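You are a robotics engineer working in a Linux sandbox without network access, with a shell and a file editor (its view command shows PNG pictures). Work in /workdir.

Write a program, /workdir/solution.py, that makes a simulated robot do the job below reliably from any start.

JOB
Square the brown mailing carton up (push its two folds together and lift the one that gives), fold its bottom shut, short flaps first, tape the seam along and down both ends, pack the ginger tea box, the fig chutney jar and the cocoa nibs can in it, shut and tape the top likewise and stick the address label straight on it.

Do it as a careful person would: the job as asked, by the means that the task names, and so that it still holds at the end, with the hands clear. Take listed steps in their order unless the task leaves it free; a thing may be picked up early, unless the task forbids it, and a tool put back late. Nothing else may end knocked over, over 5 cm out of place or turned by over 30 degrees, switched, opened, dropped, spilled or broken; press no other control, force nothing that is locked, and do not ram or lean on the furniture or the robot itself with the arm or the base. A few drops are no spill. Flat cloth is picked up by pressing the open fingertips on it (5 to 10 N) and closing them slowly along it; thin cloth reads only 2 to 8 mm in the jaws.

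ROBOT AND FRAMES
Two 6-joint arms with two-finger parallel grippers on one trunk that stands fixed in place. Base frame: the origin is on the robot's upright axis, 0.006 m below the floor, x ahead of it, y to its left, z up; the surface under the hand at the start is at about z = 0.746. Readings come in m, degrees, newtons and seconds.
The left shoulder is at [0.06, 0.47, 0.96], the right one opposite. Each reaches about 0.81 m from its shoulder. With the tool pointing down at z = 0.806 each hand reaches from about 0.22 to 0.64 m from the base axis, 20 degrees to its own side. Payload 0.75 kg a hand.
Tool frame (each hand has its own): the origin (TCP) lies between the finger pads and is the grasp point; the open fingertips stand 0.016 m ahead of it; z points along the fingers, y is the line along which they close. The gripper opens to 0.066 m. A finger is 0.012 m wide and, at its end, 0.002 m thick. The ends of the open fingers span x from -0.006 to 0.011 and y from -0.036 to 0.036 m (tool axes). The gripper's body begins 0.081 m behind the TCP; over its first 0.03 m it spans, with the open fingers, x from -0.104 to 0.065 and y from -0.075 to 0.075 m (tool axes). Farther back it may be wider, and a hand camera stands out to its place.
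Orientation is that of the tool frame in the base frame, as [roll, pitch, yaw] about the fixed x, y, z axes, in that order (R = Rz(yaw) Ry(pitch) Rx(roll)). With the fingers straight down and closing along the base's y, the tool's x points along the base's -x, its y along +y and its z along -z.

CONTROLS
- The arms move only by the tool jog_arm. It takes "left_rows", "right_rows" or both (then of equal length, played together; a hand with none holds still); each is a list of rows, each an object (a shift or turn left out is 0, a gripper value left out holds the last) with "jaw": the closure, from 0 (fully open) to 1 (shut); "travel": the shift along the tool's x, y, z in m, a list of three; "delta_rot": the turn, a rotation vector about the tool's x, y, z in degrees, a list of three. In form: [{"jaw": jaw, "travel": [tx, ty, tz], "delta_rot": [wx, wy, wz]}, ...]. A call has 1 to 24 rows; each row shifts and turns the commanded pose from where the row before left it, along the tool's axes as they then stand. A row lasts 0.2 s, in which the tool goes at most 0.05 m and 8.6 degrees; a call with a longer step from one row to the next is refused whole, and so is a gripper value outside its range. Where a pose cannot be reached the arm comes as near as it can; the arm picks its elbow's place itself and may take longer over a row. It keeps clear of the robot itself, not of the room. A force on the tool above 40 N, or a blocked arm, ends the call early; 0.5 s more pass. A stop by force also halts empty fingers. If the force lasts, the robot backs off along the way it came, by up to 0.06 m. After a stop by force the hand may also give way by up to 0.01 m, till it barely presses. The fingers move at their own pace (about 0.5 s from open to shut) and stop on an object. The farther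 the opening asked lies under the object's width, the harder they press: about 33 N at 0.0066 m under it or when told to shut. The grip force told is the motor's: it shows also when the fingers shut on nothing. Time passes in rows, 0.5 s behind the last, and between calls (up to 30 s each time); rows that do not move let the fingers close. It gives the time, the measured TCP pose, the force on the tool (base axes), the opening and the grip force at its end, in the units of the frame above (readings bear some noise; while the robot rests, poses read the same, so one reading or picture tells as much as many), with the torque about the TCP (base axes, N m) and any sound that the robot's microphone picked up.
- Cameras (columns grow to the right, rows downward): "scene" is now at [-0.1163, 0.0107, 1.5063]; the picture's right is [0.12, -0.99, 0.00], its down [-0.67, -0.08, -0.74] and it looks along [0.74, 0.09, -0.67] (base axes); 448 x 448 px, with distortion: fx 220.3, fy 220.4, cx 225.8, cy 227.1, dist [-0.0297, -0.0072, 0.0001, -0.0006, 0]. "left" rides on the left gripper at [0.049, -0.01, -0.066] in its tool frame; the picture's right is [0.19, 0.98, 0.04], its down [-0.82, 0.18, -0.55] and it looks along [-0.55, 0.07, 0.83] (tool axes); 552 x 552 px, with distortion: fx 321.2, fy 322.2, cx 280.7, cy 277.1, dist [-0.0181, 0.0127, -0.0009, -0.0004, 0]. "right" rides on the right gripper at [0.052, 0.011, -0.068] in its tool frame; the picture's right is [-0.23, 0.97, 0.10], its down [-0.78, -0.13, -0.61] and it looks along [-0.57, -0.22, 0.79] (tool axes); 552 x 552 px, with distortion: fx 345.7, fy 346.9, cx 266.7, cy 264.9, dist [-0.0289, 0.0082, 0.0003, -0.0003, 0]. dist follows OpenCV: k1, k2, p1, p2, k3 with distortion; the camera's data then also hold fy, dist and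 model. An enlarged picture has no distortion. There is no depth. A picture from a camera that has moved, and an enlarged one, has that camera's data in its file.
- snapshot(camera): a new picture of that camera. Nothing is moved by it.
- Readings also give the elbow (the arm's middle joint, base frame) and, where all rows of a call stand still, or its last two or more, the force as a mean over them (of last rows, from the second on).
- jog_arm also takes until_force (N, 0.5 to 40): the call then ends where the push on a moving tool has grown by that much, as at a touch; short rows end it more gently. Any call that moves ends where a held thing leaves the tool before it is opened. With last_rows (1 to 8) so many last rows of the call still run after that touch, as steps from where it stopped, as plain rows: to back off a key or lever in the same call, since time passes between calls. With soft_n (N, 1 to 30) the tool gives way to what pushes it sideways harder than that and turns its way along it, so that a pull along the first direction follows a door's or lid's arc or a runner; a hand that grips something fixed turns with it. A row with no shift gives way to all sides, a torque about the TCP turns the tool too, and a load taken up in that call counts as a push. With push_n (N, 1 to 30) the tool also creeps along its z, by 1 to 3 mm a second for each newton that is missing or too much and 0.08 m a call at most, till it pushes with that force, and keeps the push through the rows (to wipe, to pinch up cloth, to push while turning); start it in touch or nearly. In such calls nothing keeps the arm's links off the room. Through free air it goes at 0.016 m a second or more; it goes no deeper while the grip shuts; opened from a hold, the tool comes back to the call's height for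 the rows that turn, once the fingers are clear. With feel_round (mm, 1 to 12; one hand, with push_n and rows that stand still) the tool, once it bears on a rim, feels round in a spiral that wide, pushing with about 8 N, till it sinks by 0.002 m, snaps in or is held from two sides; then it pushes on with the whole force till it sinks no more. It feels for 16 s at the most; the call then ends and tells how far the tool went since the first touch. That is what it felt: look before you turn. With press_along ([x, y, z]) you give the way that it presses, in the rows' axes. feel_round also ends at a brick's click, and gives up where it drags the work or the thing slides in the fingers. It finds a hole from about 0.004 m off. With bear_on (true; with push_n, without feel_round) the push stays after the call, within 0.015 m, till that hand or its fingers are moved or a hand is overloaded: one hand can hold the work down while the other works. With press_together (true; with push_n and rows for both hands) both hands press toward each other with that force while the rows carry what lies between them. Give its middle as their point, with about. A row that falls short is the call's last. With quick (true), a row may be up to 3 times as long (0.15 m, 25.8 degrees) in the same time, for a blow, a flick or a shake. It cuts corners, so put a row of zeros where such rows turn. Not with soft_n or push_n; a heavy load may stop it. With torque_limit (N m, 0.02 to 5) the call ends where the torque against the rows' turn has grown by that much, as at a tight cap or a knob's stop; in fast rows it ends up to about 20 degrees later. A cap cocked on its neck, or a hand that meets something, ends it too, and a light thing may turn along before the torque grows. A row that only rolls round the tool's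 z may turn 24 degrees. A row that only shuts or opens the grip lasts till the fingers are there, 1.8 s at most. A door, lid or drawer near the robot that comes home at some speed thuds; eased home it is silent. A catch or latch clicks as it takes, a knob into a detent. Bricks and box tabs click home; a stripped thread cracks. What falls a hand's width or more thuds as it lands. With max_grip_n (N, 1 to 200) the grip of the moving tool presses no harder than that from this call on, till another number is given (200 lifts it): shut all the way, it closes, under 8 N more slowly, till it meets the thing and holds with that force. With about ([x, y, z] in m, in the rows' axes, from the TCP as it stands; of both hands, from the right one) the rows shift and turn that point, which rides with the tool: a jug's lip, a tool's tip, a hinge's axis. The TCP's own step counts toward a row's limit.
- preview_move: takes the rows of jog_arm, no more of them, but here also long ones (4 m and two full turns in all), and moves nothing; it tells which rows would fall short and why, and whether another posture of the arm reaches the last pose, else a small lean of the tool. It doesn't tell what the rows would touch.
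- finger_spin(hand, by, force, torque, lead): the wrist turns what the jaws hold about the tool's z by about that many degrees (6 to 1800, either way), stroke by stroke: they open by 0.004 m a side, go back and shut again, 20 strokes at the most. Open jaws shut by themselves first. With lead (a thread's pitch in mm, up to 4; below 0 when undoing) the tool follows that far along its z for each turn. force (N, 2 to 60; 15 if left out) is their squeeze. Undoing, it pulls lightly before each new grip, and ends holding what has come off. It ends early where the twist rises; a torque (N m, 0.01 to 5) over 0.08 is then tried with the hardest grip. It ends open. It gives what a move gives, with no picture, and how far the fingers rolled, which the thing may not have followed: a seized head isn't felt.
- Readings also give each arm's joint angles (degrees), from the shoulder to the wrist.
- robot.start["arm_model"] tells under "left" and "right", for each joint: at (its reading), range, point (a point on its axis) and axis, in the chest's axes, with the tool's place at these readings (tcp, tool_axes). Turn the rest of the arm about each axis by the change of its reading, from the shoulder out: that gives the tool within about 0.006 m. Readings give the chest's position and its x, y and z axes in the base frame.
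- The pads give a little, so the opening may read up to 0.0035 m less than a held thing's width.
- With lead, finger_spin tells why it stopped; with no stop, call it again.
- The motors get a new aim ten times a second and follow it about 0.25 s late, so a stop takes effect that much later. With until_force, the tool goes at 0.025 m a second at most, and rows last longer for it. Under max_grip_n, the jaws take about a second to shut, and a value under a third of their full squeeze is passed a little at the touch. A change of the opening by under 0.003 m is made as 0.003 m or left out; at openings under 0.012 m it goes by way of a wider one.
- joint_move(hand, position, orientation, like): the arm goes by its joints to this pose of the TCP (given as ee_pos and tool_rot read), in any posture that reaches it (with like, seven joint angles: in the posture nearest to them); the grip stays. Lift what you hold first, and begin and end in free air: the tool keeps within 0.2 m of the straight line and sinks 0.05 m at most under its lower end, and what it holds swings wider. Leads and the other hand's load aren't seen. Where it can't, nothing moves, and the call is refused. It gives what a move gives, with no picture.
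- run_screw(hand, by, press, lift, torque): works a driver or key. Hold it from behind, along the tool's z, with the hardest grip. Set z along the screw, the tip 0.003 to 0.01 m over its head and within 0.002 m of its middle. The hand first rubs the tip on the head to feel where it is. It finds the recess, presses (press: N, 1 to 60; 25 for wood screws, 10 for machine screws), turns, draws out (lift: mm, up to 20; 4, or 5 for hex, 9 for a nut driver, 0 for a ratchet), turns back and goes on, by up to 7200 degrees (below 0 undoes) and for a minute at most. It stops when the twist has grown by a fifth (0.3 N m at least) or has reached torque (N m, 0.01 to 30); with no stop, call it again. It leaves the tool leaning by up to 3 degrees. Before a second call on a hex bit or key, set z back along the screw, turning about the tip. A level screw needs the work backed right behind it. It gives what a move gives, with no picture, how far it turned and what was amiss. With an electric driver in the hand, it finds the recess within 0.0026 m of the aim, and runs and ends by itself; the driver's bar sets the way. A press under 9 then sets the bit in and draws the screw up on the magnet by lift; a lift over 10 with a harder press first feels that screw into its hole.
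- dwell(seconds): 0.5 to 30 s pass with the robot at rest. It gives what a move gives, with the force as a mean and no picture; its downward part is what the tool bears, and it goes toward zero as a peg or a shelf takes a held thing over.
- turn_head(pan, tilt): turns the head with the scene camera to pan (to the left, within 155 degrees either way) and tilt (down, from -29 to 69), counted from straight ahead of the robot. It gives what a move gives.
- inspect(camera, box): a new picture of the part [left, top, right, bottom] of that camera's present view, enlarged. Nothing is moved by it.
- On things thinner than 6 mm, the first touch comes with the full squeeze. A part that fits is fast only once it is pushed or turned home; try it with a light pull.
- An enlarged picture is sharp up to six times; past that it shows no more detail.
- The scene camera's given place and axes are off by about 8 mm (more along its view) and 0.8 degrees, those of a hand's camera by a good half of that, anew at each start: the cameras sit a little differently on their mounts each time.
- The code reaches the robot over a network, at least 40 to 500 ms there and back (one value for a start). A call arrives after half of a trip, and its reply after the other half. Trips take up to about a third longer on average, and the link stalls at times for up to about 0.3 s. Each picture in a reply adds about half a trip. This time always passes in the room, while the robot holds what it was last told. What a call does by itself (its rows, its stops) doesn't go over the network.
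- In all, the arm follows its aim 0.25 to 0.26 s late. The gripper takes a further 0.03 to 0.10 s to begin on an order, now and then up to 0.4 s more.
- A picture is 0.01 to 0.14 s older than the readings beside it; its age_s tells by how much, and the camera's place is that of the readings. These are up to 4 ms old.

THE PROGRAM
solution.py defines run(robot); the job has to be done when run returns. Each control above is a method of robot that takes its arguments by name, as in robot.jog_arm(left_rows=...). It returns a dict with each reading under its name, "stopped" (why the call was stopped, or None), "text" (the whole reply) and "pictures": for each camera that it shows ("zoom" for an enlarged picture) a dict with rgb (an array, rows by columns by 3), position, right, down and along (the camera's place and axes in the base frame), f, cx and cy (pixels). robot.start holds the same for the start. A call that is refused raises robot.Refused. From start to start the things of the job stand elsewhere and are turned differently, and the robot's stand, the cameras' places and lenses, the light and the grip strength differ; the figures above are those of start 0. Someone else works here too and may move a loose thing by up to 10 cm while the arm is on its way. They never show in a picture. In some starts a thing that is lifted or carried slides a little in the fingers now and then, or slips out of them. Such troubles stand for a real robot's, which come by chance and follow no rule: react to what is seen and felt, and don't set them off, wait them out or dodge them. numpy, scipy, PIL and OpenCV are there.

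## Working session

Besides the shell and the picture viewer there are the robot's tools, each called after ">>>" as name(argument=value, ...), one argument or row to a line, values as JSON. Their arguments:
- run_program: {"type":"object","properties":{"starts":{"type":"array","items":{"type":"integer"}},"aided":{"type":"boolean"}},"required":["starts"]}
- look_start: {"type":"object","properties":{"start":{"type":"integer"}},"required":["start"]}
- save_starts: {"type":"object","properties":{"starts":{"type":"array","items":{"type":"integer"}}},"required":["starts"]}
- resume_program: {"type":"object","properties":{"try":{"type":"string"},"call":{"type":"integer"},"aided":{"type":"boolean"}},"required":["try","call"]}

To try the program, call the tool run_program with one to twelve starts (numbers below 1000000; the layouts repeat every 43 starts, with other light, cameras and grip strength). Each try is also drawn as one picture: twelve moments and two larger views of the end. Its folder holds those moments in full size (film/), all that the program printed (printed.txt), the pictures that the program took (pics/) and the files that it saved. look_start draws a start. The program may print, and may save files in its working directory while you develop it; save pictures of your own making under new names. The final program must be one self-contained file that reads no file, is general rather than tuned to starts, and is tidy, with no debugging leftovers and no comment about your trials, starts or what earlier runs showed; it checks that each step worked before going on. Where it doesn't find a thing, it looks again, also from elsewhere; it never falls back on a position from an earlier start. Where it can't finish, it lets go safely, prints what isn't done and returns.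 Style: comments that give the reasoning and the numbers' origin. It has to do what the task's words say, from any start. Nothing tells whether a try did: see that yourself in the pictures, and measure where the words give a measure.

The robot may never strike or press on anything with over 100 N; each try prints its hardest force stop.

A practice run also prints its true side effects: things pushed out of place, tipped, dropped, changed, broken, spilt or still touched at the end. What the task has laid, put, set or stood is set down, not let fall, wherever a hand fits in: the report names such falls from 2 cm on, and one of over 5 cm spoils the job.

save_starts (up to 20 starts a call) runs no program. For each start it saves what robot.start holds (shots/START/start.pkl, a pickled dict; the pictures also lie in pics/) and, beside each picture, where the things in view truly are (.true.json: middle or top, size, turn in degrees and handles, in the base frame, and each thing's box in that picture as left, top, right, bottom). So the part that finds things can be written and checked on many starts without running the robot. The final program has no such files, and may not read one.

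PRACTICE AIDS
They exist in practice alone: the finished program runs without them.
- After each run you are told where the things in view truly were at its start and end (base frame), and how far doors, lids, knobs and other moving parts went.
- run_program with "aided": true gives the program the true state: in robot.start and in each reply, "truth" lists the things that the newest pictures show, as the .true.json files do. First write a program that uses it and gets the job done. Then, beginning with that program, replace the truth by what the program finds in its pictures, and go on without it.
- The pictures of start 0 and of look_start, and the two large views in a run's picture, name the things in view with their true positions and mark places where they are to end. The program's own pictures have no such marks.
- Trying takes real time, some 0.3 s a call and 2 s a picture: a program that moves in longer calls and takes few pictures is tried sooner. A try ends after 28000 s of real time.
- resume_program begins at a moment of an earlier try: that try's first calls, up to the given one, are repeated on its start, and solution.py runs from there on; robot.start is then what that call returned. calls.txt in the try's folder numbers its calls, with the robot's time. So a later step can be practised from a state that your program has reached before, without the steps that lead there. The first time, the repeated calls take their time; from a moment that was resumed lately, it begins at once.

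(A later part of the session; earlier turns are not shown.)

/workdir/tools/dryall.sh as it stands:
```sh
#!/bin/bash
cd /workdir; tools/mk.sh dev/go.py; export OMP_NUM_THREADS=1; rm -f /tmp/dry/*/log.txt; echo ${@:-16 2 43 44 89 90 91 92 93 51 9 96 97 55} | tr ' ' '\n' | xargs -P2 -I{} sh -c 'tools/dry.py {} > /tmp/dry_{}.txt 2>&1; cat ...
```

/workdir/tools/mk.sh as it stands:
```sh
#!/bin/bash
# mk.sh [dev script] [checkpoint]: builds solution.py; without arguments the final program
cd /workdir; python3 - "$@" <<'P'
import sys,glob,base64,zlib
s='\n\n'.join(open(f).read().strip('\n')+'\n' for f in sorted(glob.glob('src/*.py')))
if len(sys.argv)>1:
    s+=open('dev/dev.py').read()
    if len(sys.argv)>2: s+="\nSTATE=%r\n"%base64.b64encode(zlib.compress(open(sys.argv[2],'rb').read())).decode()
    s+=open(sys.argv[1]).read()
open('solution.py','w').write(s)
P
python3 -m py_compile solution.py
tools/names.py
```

```bash
cd /workdir && cat src/6_scene.py src/8_plan.py
```

```text
# ---------------------------------------------------------------------------- finding things

# Postures in which each hand's camera looks at the middle of the table from 0.2 to 0.3 m, with
# all joints as different as can be, so that their errors can be told apart.
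LOOKOUTS = {
    'left': [(-57, 7, 101, 32, 52, 117), (-70, 1, 145, 93, 48, -5), (-61, 8, 112, -37, 36, -45),
             (-35, -20, 144, -68, 30, -71), (-56, 6, 123, -148, -24, -148),
             (2, 6, 137, 120, -72, -153), (-34, 7, 104, 143, -52, 63)],
    'right': [(-22, 7, 134, 59, 81, 11), (-1, 2, 116, 11, 58, -134), (-31, -12, 143, -122, -35, -96),
              (40, 8, 98, -154, -64, -80), (55, -3, 145, -117, 34, -4),
              (40, -20, 143, -18, 53, 81), (49, 7, 107, 148, -80, 137)]}
# High up and to the side, where an arm hides nothing from the scene camera.
PARKS = {'left': (.3, .47, 1.06), 'right': (.25, -.65, 1.08)}
# The right arm's foot hides this part of the table from the scene camera.
BLIND_SPOT = .14, -.72
# An outline that is really there lies on edges for this share of its length; for the smaller one
# where it hardly stands out from the table. Misplaced ones reach up to 0.55.
SURE, FAINT = .66, .6


class Scene:
    """What is where on the table, as the cameras show it."""

    def __init__(self, rig):
        self.rig = rig
        self.table, self.seat, self.top = .742, Pose(), None     # until they are calibrated
        self.whole = None
        self.carton = self.gun = self.feeder = self.leaflet = None
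        self.goods = []
        # Until the things are found, keep above anything as tall as the goods, and out of the
        # far middle of the table, where a leaflet stands up.
        self.unknown = [block(Pose(), (.1, -1.2, .5), (1.3, .8, .83)),
                        block(Pose(), (.55, -.7, .7), (1, .12, 1.02))]

    def blocks(self, *but):
        things = [self.carton, self.gun, self.feeder, self.leaflet, *self.goods]
        return self.unknown + [part for thing in things if thing and thing not in but for part in thing.blocks()]

    def travel(self, arm, posture, width=None, but=()):
        top = block(Pose(), (0, -1.5, 0), (1.5, 1.5, self.table))
        self.rig.travel(arm, posture, [top, *BODY, *self.blocks(*but)], width)

    def park(self, arm):
        self.travel(arm, arm.solve([Pose(PARKS[arm.side], tool(0, 0))], 1)[0][0])

    def zoom(self, points):
        """The part of the scene camera's view that holds the points, enlarged six times at most."""
        pixels = self.whole.project(np.reshape(points, (-1, 3)))
        size = len(self.whole.rgb)
        half = np.clip(np.ptp(pixels, axis=0).max() / 2 + 7, size / 12, size / 2)
        middle = np.clip((pixels.min(0) + pixels.max(0)) / 2, half, size - half)
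        box = np.rint([*middle - half, *middle + half]).astype(int).tolist()
        view = View(self.rig.call('inspect', camera='scene', box=box)['pictures']['zoom'])
        view.camera = view.camera @ self.seat
        for arm in self.rig.arms:
            middles, radii = arm.balls(arm.read + arm.offset, load=NOTHING)
            view.hide(BASE, middles[0], radii)
        return view

    def hand_view(self, arm):
        view = View(self.rig.call('inspect', camera=arm.side, box=[16, 16, 536, 536])['pictures']['zoom'])
        view.camera = arm.camera(view.camera, arm.read)
        middles, radii = arm.balls(arm.read + arm.offset, load=NOTHING)
        view.hide((), middles[0], radii)
        return view

    def thirds(self, ignored=()):
        """The table within the arms' reach, in three overlapping parts: frame and picture of each,
        without the blocks `ignored` and the leaflet, whose drawings could be taken for the things."""
        frames = [Pose((.44, y, self.table)) for y in (.12, -.22, -.58)]
        parts = [(frame, self.zoom(frame @ lattice((-.24, .26), (-.23, .23), (0,)))) for frame in frames]
        for _, view in parts:
            view.hide([*self.leaflet.blocks(), *ignored])
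        return parts

    def far_part(self):
        frame = Pose((.62, -.25, self.table))
        return [(frame, self.zoom(frame @ lattice((-.15, .25), (-.45, .45), (0, .27))))]

    def tour(self):
        """A shot from each lookout that is free."""
        shots = []
        for arm in self.rig.arms:
            for posture in np.array(LOOKOUTS[arm.side], float):
                if arm.clearance(posture, self.leaflet.blocks())[0] > .02:
                    self.travel(arm, posture)
                    shots.append((self.hand_view(arm), arm, arm.read))
            self.park(arm)
        return shots

    def outline(self, thing, frame, reach, turned):
        yaw = {'yaw': turned} if thing.turned else {}
        return Outline(thing.model, frame, x=reach, y=reach, **yaw, **thing.sizes)

    def look(self, thing, frame, reach=.02, turned=8, arm=None):
        """How a thing is seen near `frame`, by the scene camera or by that of an arm."""
        outline = self.outline(thing, frame, reach, turned)
        return outline.fit([self.hand_view(arm) if arm else self.zoom(outline.extent)])

    def peek(self, thing, frame):
        """The same for a wider range, seen from 0.33 m by the camera of a free hand that reaches there."""
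        ways = [[Pose(frame.p, tool(yaw, tilt)) @ Pose((.13, 0, -.21))] for tilt in (0, 20) for yaw in range(0, 360, 45)]
        for arm in self.rig.arms:
            choice = arm.choose(ways, BODY + self.blocks(), self.rig.other(arm), width=WIDE)
            if choice.margin > .005 and not len(arm.load):
                self.travel(arm, choice.path[0], WIDE)
                seen = self.look(thing, frame, .12, thing.turned, arm=arm)
                self.park(arm)
                return seen
        return self.look(thing, frame)

    def guesses(self, thing, parts):
        """The likeliest place in each part of the table, the best first."""
        guesses = [self.outline(thing, Pose((*frame.p[:2], thing.pose.p[2]), thing.pose.R), .26,
                                thing.turned).fit([view]) for frame, view in parts]
        return [guess.pose for guess in sorted(guesses, key=lambda guess: -guess.quality)]

    def estimate(self, thing, parts):
        """Takes the best of them, as no outline fits well before the camera is calibrated."""
        thing.seen = max((self.look(thing, guess) for guess in self.guesses(thing, parts)), key=lambda seen: seen.quality)
        return thing

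    def search(self, thing, parts):
        """Looks closely at these places, then also from elsewhere and into the blind spot, till the thing is there."""
        guesses, blind = self.guesses(thing, parts), Pose((*BLIND_SPOT, thing.pose.p[2]), thing.pose.R)
        for look, guess in [*itertools.product([self.look, self.peek], guesses), (self.peek, blind)]:
            seen = look(thing, guess)
            if seen.quality > SURE:
                thing.seen = seen
                return True
        return False

    def locate(self, thing, parts):
        """The same, and if need be once more with new pictures."""
        if not self.search(thing, parts) and not self.search(thing, self.thirds()):
            raise Trouble(f'the {thing.name} is nowhere to be seen')
        return thing

    def sight(self, thing, arm=None):
        """How a thing is seen where it should be, or failing that, round about."""
        seen = self.look(thing, thing.pose, arm=arm)
        if seen.quality > SURE:
            return seen
        return max(seen, self.look(thing, self.look(thing, thing.pose, .13, 40).pose), key=lambda fit: fit.quality)

    def spot(self, thing, arm=None, least=SURE):
        """Notes that, if the thing is really there. Close to where it should be, the quality `least` will do."""
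        seen = self.sight(thing, arm)
        if seen.quality > (least if norm(seen.pose.p - thing.pose.p) < .04 else SURE):
            thing.seen = seen
        return thing.seen is seen

    def find(self, thing, arm=None):
        """The same, and then with the arms out of the way, from above in case it is hidden, and all over the table."""
        if self.spot(thing, arm):
            return
        for each in self.rig.arms:
            self.park(each)
        if self.spot(thing, least=FAINT):
            return
        if thing in (self.gun, *self.goods) and (seen := self.peek(thing, thing.pose)).quality > SURE:
            thing.seen = seen
        elif not self.search(thing, self.thirds()):
            # A jar or can that has slipped out of the fingers may have toppled, or the other way round.
            other = toppled(thing) if thing.turned is None else thing.upright
            if other and self.search(other, self.thirds(self.blocks(thing))):
                self.replace(thing, other)
            raise Trouble(f'the {thing.name} is not to be seen as it should be')

    def replace(self, good, other):
        self.goods[self.goods.index(good)] = other

    def taped_down(self):
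        """How far the tape runs down the carton's left end. It is a deeper brown than the card
        beside it, which has 1.7 times as much blue for its red, or more."""
        seen, depths = self.carton.seen, np.arange(.02, .06, .003)
        points = seen.pose @ np.array([[(y * cos(seen.skew) - END - CARD / 2, y, seen.rim + 2 * CARD - depth)
                                        for y in (-.014, -.006, .006, .014, -.042, -.034, .034, .042)] for depth in depths])
        view = self.zoom(points)
        blue = view.tints[view.index(view.project(points))][..., :2].prod(-1)
        return depths[np.median(blue[:, 4:], 1) < 1.35 * np.median(blue[:, :4], 1)].min(initial=.06)

    def on_table(self, points):
        """How far the outermost point lies within the part of the table that is known."""
        return min(cv2.pointPolygonTest(self.top, point[:2].tolist(), True) for point in points)

    def take_bearings(self):
        """Calibrates cameras and arms, starting from their told places."""
        for arm in self.rig.arms:
            arm.correct()
            self.park(arm)
        self.rig.call('turn_head', pan=-15, tilt=52)
        self.whole = View(self.rig.call('snapshot', camera='scene')['pictures']['scene'])
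        self.leaflet = self.estimate(Thing('leaflet', leaflet, leaflet_room, Pose(Z * self.table), 30), self.far_part())
        parts = self.thirds()
        self.carton = self.estimate(Thing('carton', flat_carton, flat_room, standing(Z * self.table, -90), 50), parts)
        x, y, _ = (self.carton.pose.inverse() @ np.dstack([GROUND, 0 * GROUND[..., 0]])).transpose(2, 0, 1)
        relief = ramp(x, (-END, WIDTH - END, WIDTH + END), (.0075, .0128, .0128), 0, 0) * (abs(y) < TUBE)
        shots = [(view, None, None) for _, view in parts] + self.tour()
        self.table, self.seat, self.top = calibrate(shots, self.rig.arms, self.table, relief, self.rig.dice)

    def survey(self):
        self.leaflet = self.locate(Thing('leaflet', leaflet, leaflet_room, Pose(Z * self.table), 30), self.far_part())
        self.carton.seen.pose = facing = standing(Z * self.table, -90)
        self.gun = Thing('tape gun', tape_gun, gun_room, facing.shifted(Z * GUN_HALF), 180)
        self.feeder = Thing('label feeder', feeder, feeder_room, facing, 80)
        self.goods = [
            Thing('ginger tea box', tea_box, goods_room, facing, 90,
                  length=(.078, .094), width=(.04, .05), height=(.056, .064)),
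            Thing('cocoa nibs can', can, goods_room, facing, None, width=(.048, .06), height=(.067, .078)),
            Thing('fig chutney jar', jar, goods_room, facing, None, width=(.05, .054), height=(.064, .068))]
        parts = self.thirds()
        for thing in (self.carton, self.gun, self.feeder, *self.goods):
            self.locate(thing, parts)
        self.unknown = []
        self.widen_table()

    def widen_table(self):
        """The calibration has seen a part of the table; adds what bears the carton, and the rest up to its side edges."""
        def add(points):
            self.top = cv2.convexHull(np.float32(np.vstack([self.top[:, 0], points[:, :2]])))

        add(self.carton.pose @ lattice((-END, END), (-WALL / 2,), (0,)))
        outline = Outline(table_sides, self.leaflet.pose, y=.15, yaw=14)
        seen = outline.fit([self.zoom(outline.extent)])
        if seen.quality > SURE:
            front = ((self.top[:, 0] - seen.pose.p[:2]) @ seen.pose.R[:2, 0]).min()
            add(seen.pose @ lattice((front + .05, .1), (.02 - TABLE_HALF, TABLE_HALF - .02), (0,)))
# -------------------------------------------------------------------- choosing where to work

def points_in(blocks):
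    return np.vstack([pose @ lattice(*[np.linspace(-h, h, 2 + int(h / .017)) for h in half])
                      for pose, half in blocks])


def gap_to(blocks, balls):
    return (distance_to(blocks, balls[:, :3]) - balls[:, 3]).min(initial=1)


def swept_by(arm, path, *bulk):
    middles, radii = arm.balls(path, *bulk)
    return np.vstack([np.column_stack([posture, radii]) for posture in middles])


def in_way(thing, balls):
    return gap_to(thing.blocks(), balls) < .008


def apart(a, b):
    """How far two places are from each other; a turn counts like the way of the carton's end."""
    return norm(a.p - b.p) + END * np.radians(abs(wrapped(a.yaw - b.yaw)))


def best_spot(scene, spots, cost, foot, shapes, needs, enough):
    """The spot for the carton with the most room and reach to spare, less its cost.

    Given in the spot's frame, the points `foot` have to be on the table and the blocks `shapes`
    have to be free; each of `needs` is an arm, the ways of which it has to manage one, its jaws'
    width and its load. Loose things in the way only count against a spot, as they can be moved.
    Gives the pose, its margin, and the balls that carton and arms take up near the table.
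    """
    loose = {scene.gun: .006, **{good: .0015 for good in scene.goods}}
    fixed, body = scene.blocks(scene.carton, *loose), points_in(shapes)
    best = SimpleNamespace(score=-1, margin=-1)
    for spot in sorted(spots, key=cost):
        least, points = max(best.score + cost(spot), -.002), spot @ body
        if least >= enough:
            break
        margin = min(enough, scene.on_table(spot @ foot) + .01, distance_to(fixed, points).min() + .01,
                     distance_to(BODY, points[body[:, 2] > .02]).min(initial=1))
        balls = [np.column_stack([points, np.zeros(len(points))])]
        for arm, ways, width, load in needs:
            if margin > least:
                choice = arm.choose(spot @ ways, BODY + fixed, enough=enough, width=width, load=load)
                margin = min(margin, choice.margin)
                balls.append(swept_by(arm, choice.path, width, load))
        if margin > least:
            balls = np.vstack(balls)
            balls = balls[balls[:, 2] - balls[:, 3] < scene.table + .11]
            score = margin - cost(spot) - sum(bother for thing, bother in loose.items() if in_way(thing, balls))
            if score > best.score:
                best = SimpleNamespace(pose=spot, score=score, margin=margin, balls=balls)
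    if best.margin < -.002:
        raise Trouble('there is no spot with room enough to work on the carton')
    return best


def rolling_needs(arms, start, roll, end, part=slice(None)):
    return [(arm, [way[part] for way in ways], width, NOTHING)
            for arm, ways, width in zip(arms, rolling(start @ roll[0], end @ roll[1], roll[2]), (WIDE, 0))]


def working_spot(scene):
    """Where the standing carton is folded, taped, turned over, packed and labelled. The tape gun
    leaves the least choice: it needs the seam some 0.17 m to the left of the right shoulder."""
    left, right = arms = scene.rig.arms
    grasp, needs = SAGGED, []
    for rim in (BOTTOM_UP, UPRIGHT):
        needs += [(right, [joined(taping(Pose(), rim, grasp))], .022, carried(GUN_BALLS, grasp)),
                  (left, cornering(rim), 0, NOTHING), (left, straddling(rim), WIDE, NOTHING)]
        needs += [(arm, ways, WIDE, NOTHING) for arm, ways in zip(arms * 2, folding(rim))]
    needs += rolling_needs(arms, Pose(), STAND_UP, Pose(), slice(-5, None))
    needs += rolling_needs(arms, Pose(), LAY_DOWN, ON_ITS_SIDE) + rolling_needs(arms, ON_ITS_SIDE, SET_UPRIGHT, Pose())
    needs += [(right, [packing(good.name, packing_grasps(good)[0])], WIDE, NOTHING) for good in scene.goods]
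    needs += [(left, [labelling(PINCHES[0])], 0, NOTHING)]
    spots = [standing((x, y, scene.table), yaw) for x, y, yaw in
             lattice(np.arange(.305, .47, .015), np.arange(-.29, -.12, .0075), range(-88, -60, 4))]
    # The gun may be laid aside for a time, but in the end it needs its own place again.
    right_end = lattice((END,), (-SIDE, 0, SIDE), (.03,))
    spots = [spot for spot in spots if distance_to(scene.gun.blocks(), spot @ right_end).min() > .03]
    peels = [swept_by(left, left.choose([scene.feeder.pose @ way], BODY).path, 0, NOTHING)
             for pinch in PINCHES for way in peeling(pinch)]

    @functools.cache
    def crowding(spot):
        """By how much the carton would be in the way of the hand that takes the label."""
        carton = [block(spot, (-END, -SIDE, 0), (END, SIDE, UPRIGHT + 2 * CARD))]
        return max(0, .006 - max(gap_to(carton, balls) for balls in peels))

    return best_spot(scene, spots, crowding, lattice((-END, END), (-SIDE, SIDE), (0,)),
                     [block(Pose(), (-END, -SIDE - .02, 0), (END, TUBE - .015, .18))], needs, AMPLE)


def dragging(xs, ys, angles=((90, 0), (180, 0), (0, 0), (0, 20))):
    """Ways to press on the flat carton, which is 0.008 m thick at its left fold and 0.012 m
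    from its first crease on."""
    hands = [touching((x, y, ramp(x, (-.08, .04), (.008, .012))), tool(*hand), HEEL, -6 * Z)
             for y, x, hand in itertools.product(ys, xs, angles)]
    return [[above(pose, .09), pose] for pose in hands]


def sliding(here, goal):
    """The flat carton's way. It turns late, as it may start out close along something."""
    shares = vec(.1, .4, .7, .87, 1)
    return [Pose(along.p, turned.R) for along, turned in zip(here.toward(goal, shares), here.toward(goal, shares ** 3))]


def opening_spot(scene, bother):
    """Where the flat carton can be squared up, and then be taken between the hands: where it is,
    unless it can slide straight to a spot that is better by more than `bother`."""
    here, flat, arms = scene.carton.pose, flat_room(None), scene.rig.arms
    fixed, body = scene.feeder.blocks() + scene.leaflet.blocks(), points_in(flat)

    def swept(spot):
        return np.vstack([pose @ body for pose in sliding(here, spot)])

    def cost(spot):
        # A tightly folded arm is so stiff that its hand jams on the table.
        span = norm(spot @ raising(FLAT)[1] @ (-HAND * Z) - arms[1].shoulder.p)
        return .4 * max(0, .28 - span) + (0 if spot is here else bother + .03 * apart(spot, here))

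    least = min(.006, distance_to(fixed, here @ body).min() - .001)
    spots = [standing(here.p + (x, y, 0), yaw)
             for x, y, yaw in lattice(np.arange(-.12, .1, .01), np.arange(-.09, .22, .015), range(-104, -75, 7))]
    spots = [here] + [spot for spot in spots if distance_to(fixed, swept(spot)).min() > least]
    needs = [(arm, [way], WIDE, NOTHING) for arm, way in zip(arms, opening())]
    needs += rolling_needs(arms, Pose(X * .015), STAND_UP, Pose(), slice(4))
    best = best_spot(scene, spots, cost, lattice((-END, END + .05), (-WALL / 2, WALL / 2), (0,)),
                     flat + [block(Pose(), (-END - .06, -TUBE, .05), (END + WIDTH, TUBE, WIDTH))], needs, .013)
    best.balls = np.vstack([best.balls, np.pad(swept(best.pose), ((0, 0), (0, 1)))])
    return best


def plan_work(scene):
    """The working spot, and where the feeder is to stand meanwhile: aside, if there is no room otherwise."""
    trial, home = copy.copy(scene), scene.feeder.pose
    trial.feeder = copy.deepcopy(scene.feeder)
    for place in [home, home @ Pose(X * -.085), home @ Pose(X * -.17)]:
        trial.feeder.seen.pose = place
        with contextlib.suppress(Trouble):
            if place is home or scene.on_table([place.p]) > .03:
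                opening_spot(trial, .005)
                return SimpleNamespace(**vars(working_spot(trial)), feeder=place)
    raise Trouble('there is no room on the table to work on the carton')


def places_for(scene, good, keep_clear, work):
    """Free places for an article, outside the balls `keep_clear` and a finger's room from the other
    goods. Those come first from which the right hand can pack it into a carton at `work`."""
    right, others = scene.rig.right, scene.blocks(good)
    goods = [part for other in scene.goods if other is not good for part in other.blocks()]
    carton = [block(work, (-END, -SIDE, 0), (END, SIDE, UPRIGHT + FLAP))]
    radius = norm(good.blocks()[0][1][:2]) if good.turned else good.seen.width / 2
    ranked = []
    for point in lattice(np.arange(.24, .66, .02), np.arange(-.6, .4, .02), (scene.table,)):
        column = point + np.outer((0, .03, .06), Z)
        place = standing(point, atan2(*(point - right.shoulder.p)[1::-1]))
        if (scene.on_table([point]) > .03 and distance_to(BODY + others, column).min() > radius + .02
                and distance_to(goods, column).min() > radius + .04 and gap_to(good.blocks(place), keep_clear) > .02):
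            far = norm(point - right.shoulder.p)
            margin = -1 if far > .72 else right.choose(place @ descents(packing_grasps(good)), width=WIDE, load=NOTHING,
                                                       blocks=BODY + carton + scene.blocks(good, scene.carton)).margin
            ranked.append((.001 * far - np.clip(margin, .003, .015), place))
    ranked.sort(key=lambda entry: entry[0])
    return [place @ standing(ZERO, yaw) for _, place in ranked for yaw in range(0, 360, 180 if good.turned else 60)]


def midway(places):
    """Those first that both hands reach best."""
    return sorted(places, key=lambda place: norm(place.p[:2] - (.34, 0)))


def place_for_gun(scene, keep_clear):
    """The nearest free place for the tape gun, outside the balls `keep_clear`."""
    gun, others = scene.gun, BODY + scene.blocks(scene.gun)
    body, foot = points_in(gun_room(None)), np.array([ROLL, ROLLER, HANDLE])
    places = [standing(gun.pose.p + (x, y, 0), gun.pose.yaw + yaw)
              for x, y, yaw in lattice(np.arange(-.2, .21, .025), np.arange(-.25, .11, .025), range(-180, 180, 20))]
    for place in sorted(places, key=lambda place: apart(place, gun.pose)):
        if (scene.on_table(place @ foot) > .005 and distance_to(others, place @ body).min() > .02
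                and gap_to(gun.blocks(place), keep_clear) > .018
                and scene.rig.right.choose(place @ gun_ways(), others, width=WIDE).margin > .008):
            return place
    raise Trouble('there is no free place for the tape gun')
```

```bash
cd /workdir && time tools/dryall.sh 16 97 9 92
```

```text
== dry 97: 356 calls, 42 pics, sim 981 s, cpu 21 s
== dry 16: 334 calls, 42 pics, sim 950 s, cpu 21 s
== dry 92: 373 calls, 40 pics, sim 977 s, cpu 20 s
== dry 9: 368 calls, 47 pics, sim 1014 s, cpu 22 s
real	0m44.155s
user	1m24.578s
sys	0m0.502s
```

```bash
cd /workdir && ls runs/108_start133 | head -50; sed -n 80,100p runs/108_start133/calls.txt | cut -c1-200; head -60 runs/108_start133/log.txt | cut -c1-200
```

```text
calls.txt
ck01_68.pkl
film
film.png
fit010_flat_carton.jpg
fit011_flat_carton.jpg
fit012_flat_carton.jpg
fit058_leaflet.jpg
fit062_flat_carton.jpg
fit063_tape_gun.jpg
fit064_feeder.jpg
fit065_tea_box.jpg
fit066_can.jpg
fit067_jar.jpg
fit068_table_sides.jpg
fit069_flat_carton.jpg
fit073_tea_box.jpg
fit082_tea_box.jpg
fit085_jar.jpg
fit095_flat_carton.jpg
fit098_jar.jpg
fit099_jar.jpg
fit100_jar.jpg
fit103_jar.jpg
fit104_jar.jpg
fit105_jar.jpg
fit109_jar.jpg
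fit110_jar.jpg
fit111_jar.jpg
fit113_jar.jpg
fit116_jar.jpg
fit119_jar.jpg
fit127_flat_carton.jpg
fit130_jar.jpg
fit131_jar.jpg
fit132_jar.jpg
fit135_jar.jpg
fit136_jar.jpg
fit137_jar.jpg
fit141_jar.jpg
fit142_jar.jpg
fit143_jar.jpg
fit145_jar.jpg
fit148_jar.jpg
fit151_jar.jpg
fit159_flat_carton.jpg
fit162_jar.jpg
fit163_jar.jpg
fit164_jar.jpg
fit167_jar.jpg
80 206.1 s jog_arm
81 208.5 s jog_arm
82 208.8 s inspect
83 212.9 s jog_arm
84 217.2 s jog_arm
85 217.4 s inspect
86 220.5 s jog_arm
87 222.6 s jog_arm
88 225.8 s jog_arm
89 228.1 s jog_arm
90 230.2 s jog_arm
91 231.1 s joint_move
92 235.4 s jog_arm
93 236.3 s joint_move
94 237.8 s jog_arm
95 238.1 s inspect
96 241.2 s jog_arm
97 245.5 s jog_arm
98 245.7 s inspect
99 246.3 s inspect
100 246.9 s inspect
== 0 find the things n=0 t=0
  10 look flat_carton q0.69 (0.491 -0.215 -104) moved [1 1] 
        true tilt 0 yaw -104.0 mid [ 0.463 -0.289  0.75 ] rbf=-0
  11 look flat_carton q0.48 (0.523 -0.068 -103) moved [-5  0] 
        true tilt 0 yaw -104.0 mid [ 0.463 -0.289  0.75 ] rbf=-0
  12 look flat_carton q0.46 (0.408 -0.567 -99) moved [-18   2] 
        true tilt 0 yaw -104.0 mid [ 0.463 -0.289  0.75 ] rbf=-0
  58 look leaflet q0.95 (0.651 -0.310 -15) moved [0 0]  err [ 1 -1] -0 
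  62 look flat_carton q0.90 (0.482 -0.216 -104) moved [-1  0] 
        true tilt 0 yaw -104.0 mid [ 0.463 -0.289  0.75 ] rbf=-0
  63 look tape_gun q0.78 (0.397 -0.567 -15) moved [-1  0]  err [-2  1] 0 
  64 look feeder q0.89 (0.636 0.078 -76) moved [ 0 -1]  err [ 4 -1] -0 
  65 look tea_box q0.97 (0.378 0.075 -54) moved [-3 -1] length=0.09 width=0.0447 height=0.058 err [4 0] -0 [0.09, 0.045, 0.061]
  66 look can q0.96 (0.462 0.189 -90) moved [0 0] width=0.0546 height=0.0744 err [4 0] 0 [0.053, 0.053, 0.076]
  67 look jar q0.80 (0.467 0.041 -90) moved [0 0] width=0.0528 height=0.0655 err [ 2 -1] 0 [0.052, 0.052, 0.066]
== 1 square the carton up n=68 t=143
  69 look flat_carton q0.89 (0.483 -0.216 -104) moved [0 0] 
        true tilt 0 yaw -104.0 mid [ 0.463 -0.289  0.75 ] rbf=-0
  spot (0.395 -0.200 -72) 0.004 ['gin', 'fig'] 3s
  spot (0.393 -0.126 -104) 0.013 ['gin', 'fig'] 2s
  73 look tea_box(hand) q0.94 (0.376 0.075 -54) moved [-1 -1] length=0.0883 width=0.0448 height=0.0602 err [2 0] -0 [0.09, 0.045, 0.061]
  74 grip right off [-1  0 -2] width 45.1
  82 look tea_box(hand) q0.99 (0.617 -0.600 -13) moved [-3  0] length=0.0879 width=0.0445 height=0.0607 err [2 0] 0 [0.09, 0.045, 0.061]
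  85 look jar(hand) q0.91 (0.467 0.042 -90) moved [0 1] width=0.0524 height=0.0663 err [2 0] 0 [0.052, 0.052, 0.066]
  86 grip left off [-1  1 -1] width 43.5
   TXT 88 stopped in row 9 (left hand): the held thing left the tool; the commanded pose is now the measured one
TROUBLE n=88 square_up make_room clear bring pick trace _logged_play play: a move was stopped: stopped in row 9 (left hand): the held thing left the tool; the commanded pose is now the measured one
Trying again, as a move was stopped: stopped in row 9 (left hand): the held thing left the tool; the commanded pose is now the measured one.
  95 look flat_carton q0.90 (0.482 -0.216 -104) moved [0 0] 
        true tilt 0 yaw -104.0 mid [ 0.463 -0.289  0.75 ] rbf=-0
  spot (0.392 -0.126 -104) 0.013 ['fig'] 1s
  98 look jar(hand) q0.13 (0.470 0.039 -90) moved [ 3 -3] width=0.05 height=0.064 err [-52 -79] -0 [0.052, 0.052, 0.066]
  99 look jar q0.41 (0.518 0.119 -90) moved [51 77] width=0.0513 height=0.065 err [-4  1] -0 [0.052, 0.052, 0.066]
  100 look jar q0.43 (0.518 0.118 -90) moved [ 0 -1] width=0.0515 height=0.0679 err [-4  0] -0 [0.052, 0.052, 0.066]
  103 look jar q0.20 (0.472 0.044 -90) moved [4 2] width=0.0525 height=0.0644 err [-50 -74] -0 [0.052, 0.052, 0.066]
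  104 look jar q0.35 (0.583 -0.017 -90) moved [116 -59] width=0.05 height=0.0645 err [  61 -135] -0 [0.052, 0.052, 0.066]
  105 look jar q0.15 (0.584 -0.017 -90) moved [0 0] width=0.0501 height=0.064 err [  62 -135] -0 [0.052, 0.052, 0.066]
  109 look jar q0.52 (0.570 -0.642 -90) moved [-1  1] width=0.0501 height=0.0642 err [  48 -760] -0 [0.052, 0.052, 0.066]
  110 look jar q0.52 (0.462 0.189 -90) moved [0 0] width=0.054 height=0.0653 err [-60  71] -0 [0.052, 0.052, 0.066]
  111 look jar q0.29 (0.524 -0.086 -90) moved [9 0] width=0.0525 height=0.068 err [   2 -204] -0 [0.052, 0.052, 0.066]
  113 look jar(hand) q0.33 (0.551 -0.648 -90) moved [-19  -5] width=0.0532 height=0.0669 err [  29 -766] -0 [0.052, 0.052, 0.066]
  116 look jar(hand) q0.45 (0.462 0.189 -90) moved [0 0] width=0.054 height=0.068 err [-60  71] -0 [0.052, 0.052, 0.066]
  119 look jar(hand) q0.16 (0.505 -0.106 -90) moved [ -9 -20] width=0.0512 height=0.0677 err [ -17 -224] -0 [0.052, 0.052, 0.066]
TROUBLE n=120 square_up make_room clear bring pick hover find: the fig chutney jar is not to be seen as it should be
Trying again, as the fig chutney jar is not to be seen as it should be.
  127 look flat_carton q0.90 (0.483 -0.216 -104) moved [0 0] 
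        true tilt 0 yaw -104.0 mid [ 0.463 -0.289  0.75 ] rbf=-0
  spot (0.393 -0.126 -104) 0.013 ['fig'] 1s
  130 look jar(hand) q0.14 (0.470 0.042 -90) moved [3 0] width=0.05 height=0.0642 err [-52 -76] -0 [0.052, 0.052, 0.066]
  131 look jar q0.37 (0.584 -0.017 -90) moved [117 -59] width=0.05 height=0.064 err [  62 -135] -0 [0.052, 0.052, 0.066]
  132 look jar q0.14 (0.584 -0.017 -90) moved [-1  0] width=0.0501 height=0.0648 err [  62 -135] -0 [0.052, 0.052, 0.066]
  135 look jar q0.21 (0.472 0.044 -90) moved [4 2] width=0.0516 height=0.0646 err [-50 -74] -0 [0.052, 0.052, 0.066]
  136 look jar q0.34 (0.513 -0.085 -90) moved [  45 -127] width=0.0507 height=0.0651 err [  -9 -203] -0 [0.052, 0.052, 0.066]
  137 look jar q0.31 (0.512 -0.084 -90) moved [0 0] width=0.05 height=0.0652 err [ -10 -202] -0 [0.052, 0.052, 0.066]
  141 look jar q0.53 (0.570 -0.642 -90) moved [-1  1] width=0.0501 height=0.0642 err [  48 -760] -0 [0.052, 0.052, 0.066]
  142 look jar q0.53 (0.462 0.189 -90) moved [0 0] width=0.054 height=0.0654 err [-60  71] -0 [0.052, 0.052, 0.066]
  143 look jar q0.37 (0.376 -0.208 -90) moved [ 0 -1] width=0.05 height=0.0644 err [-146 -326] -0 [0.052, 0.052, 0.066]
  145 look jar(hand) q0.36 (0.553 -0.648 -90) moved [-17  -6] width=0.0529 height=0.0644 err [  31 -766] -0 [0.052, 0.052, 0.066]
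  148 look jar(hand) q0.44 (0.462 0.189 -90) moved [0 0] width=0.054 height=0.0648 err [-60  71] -0 [0.052, 0.052, 0.066]
  151 look jar(hand) q0.13 (0.370 -0.226 -90) moved [ -7 -20] width=0.0519 height=0.0644 err [-152 -344] -0 [0.052, 0.052, 0.066]
```

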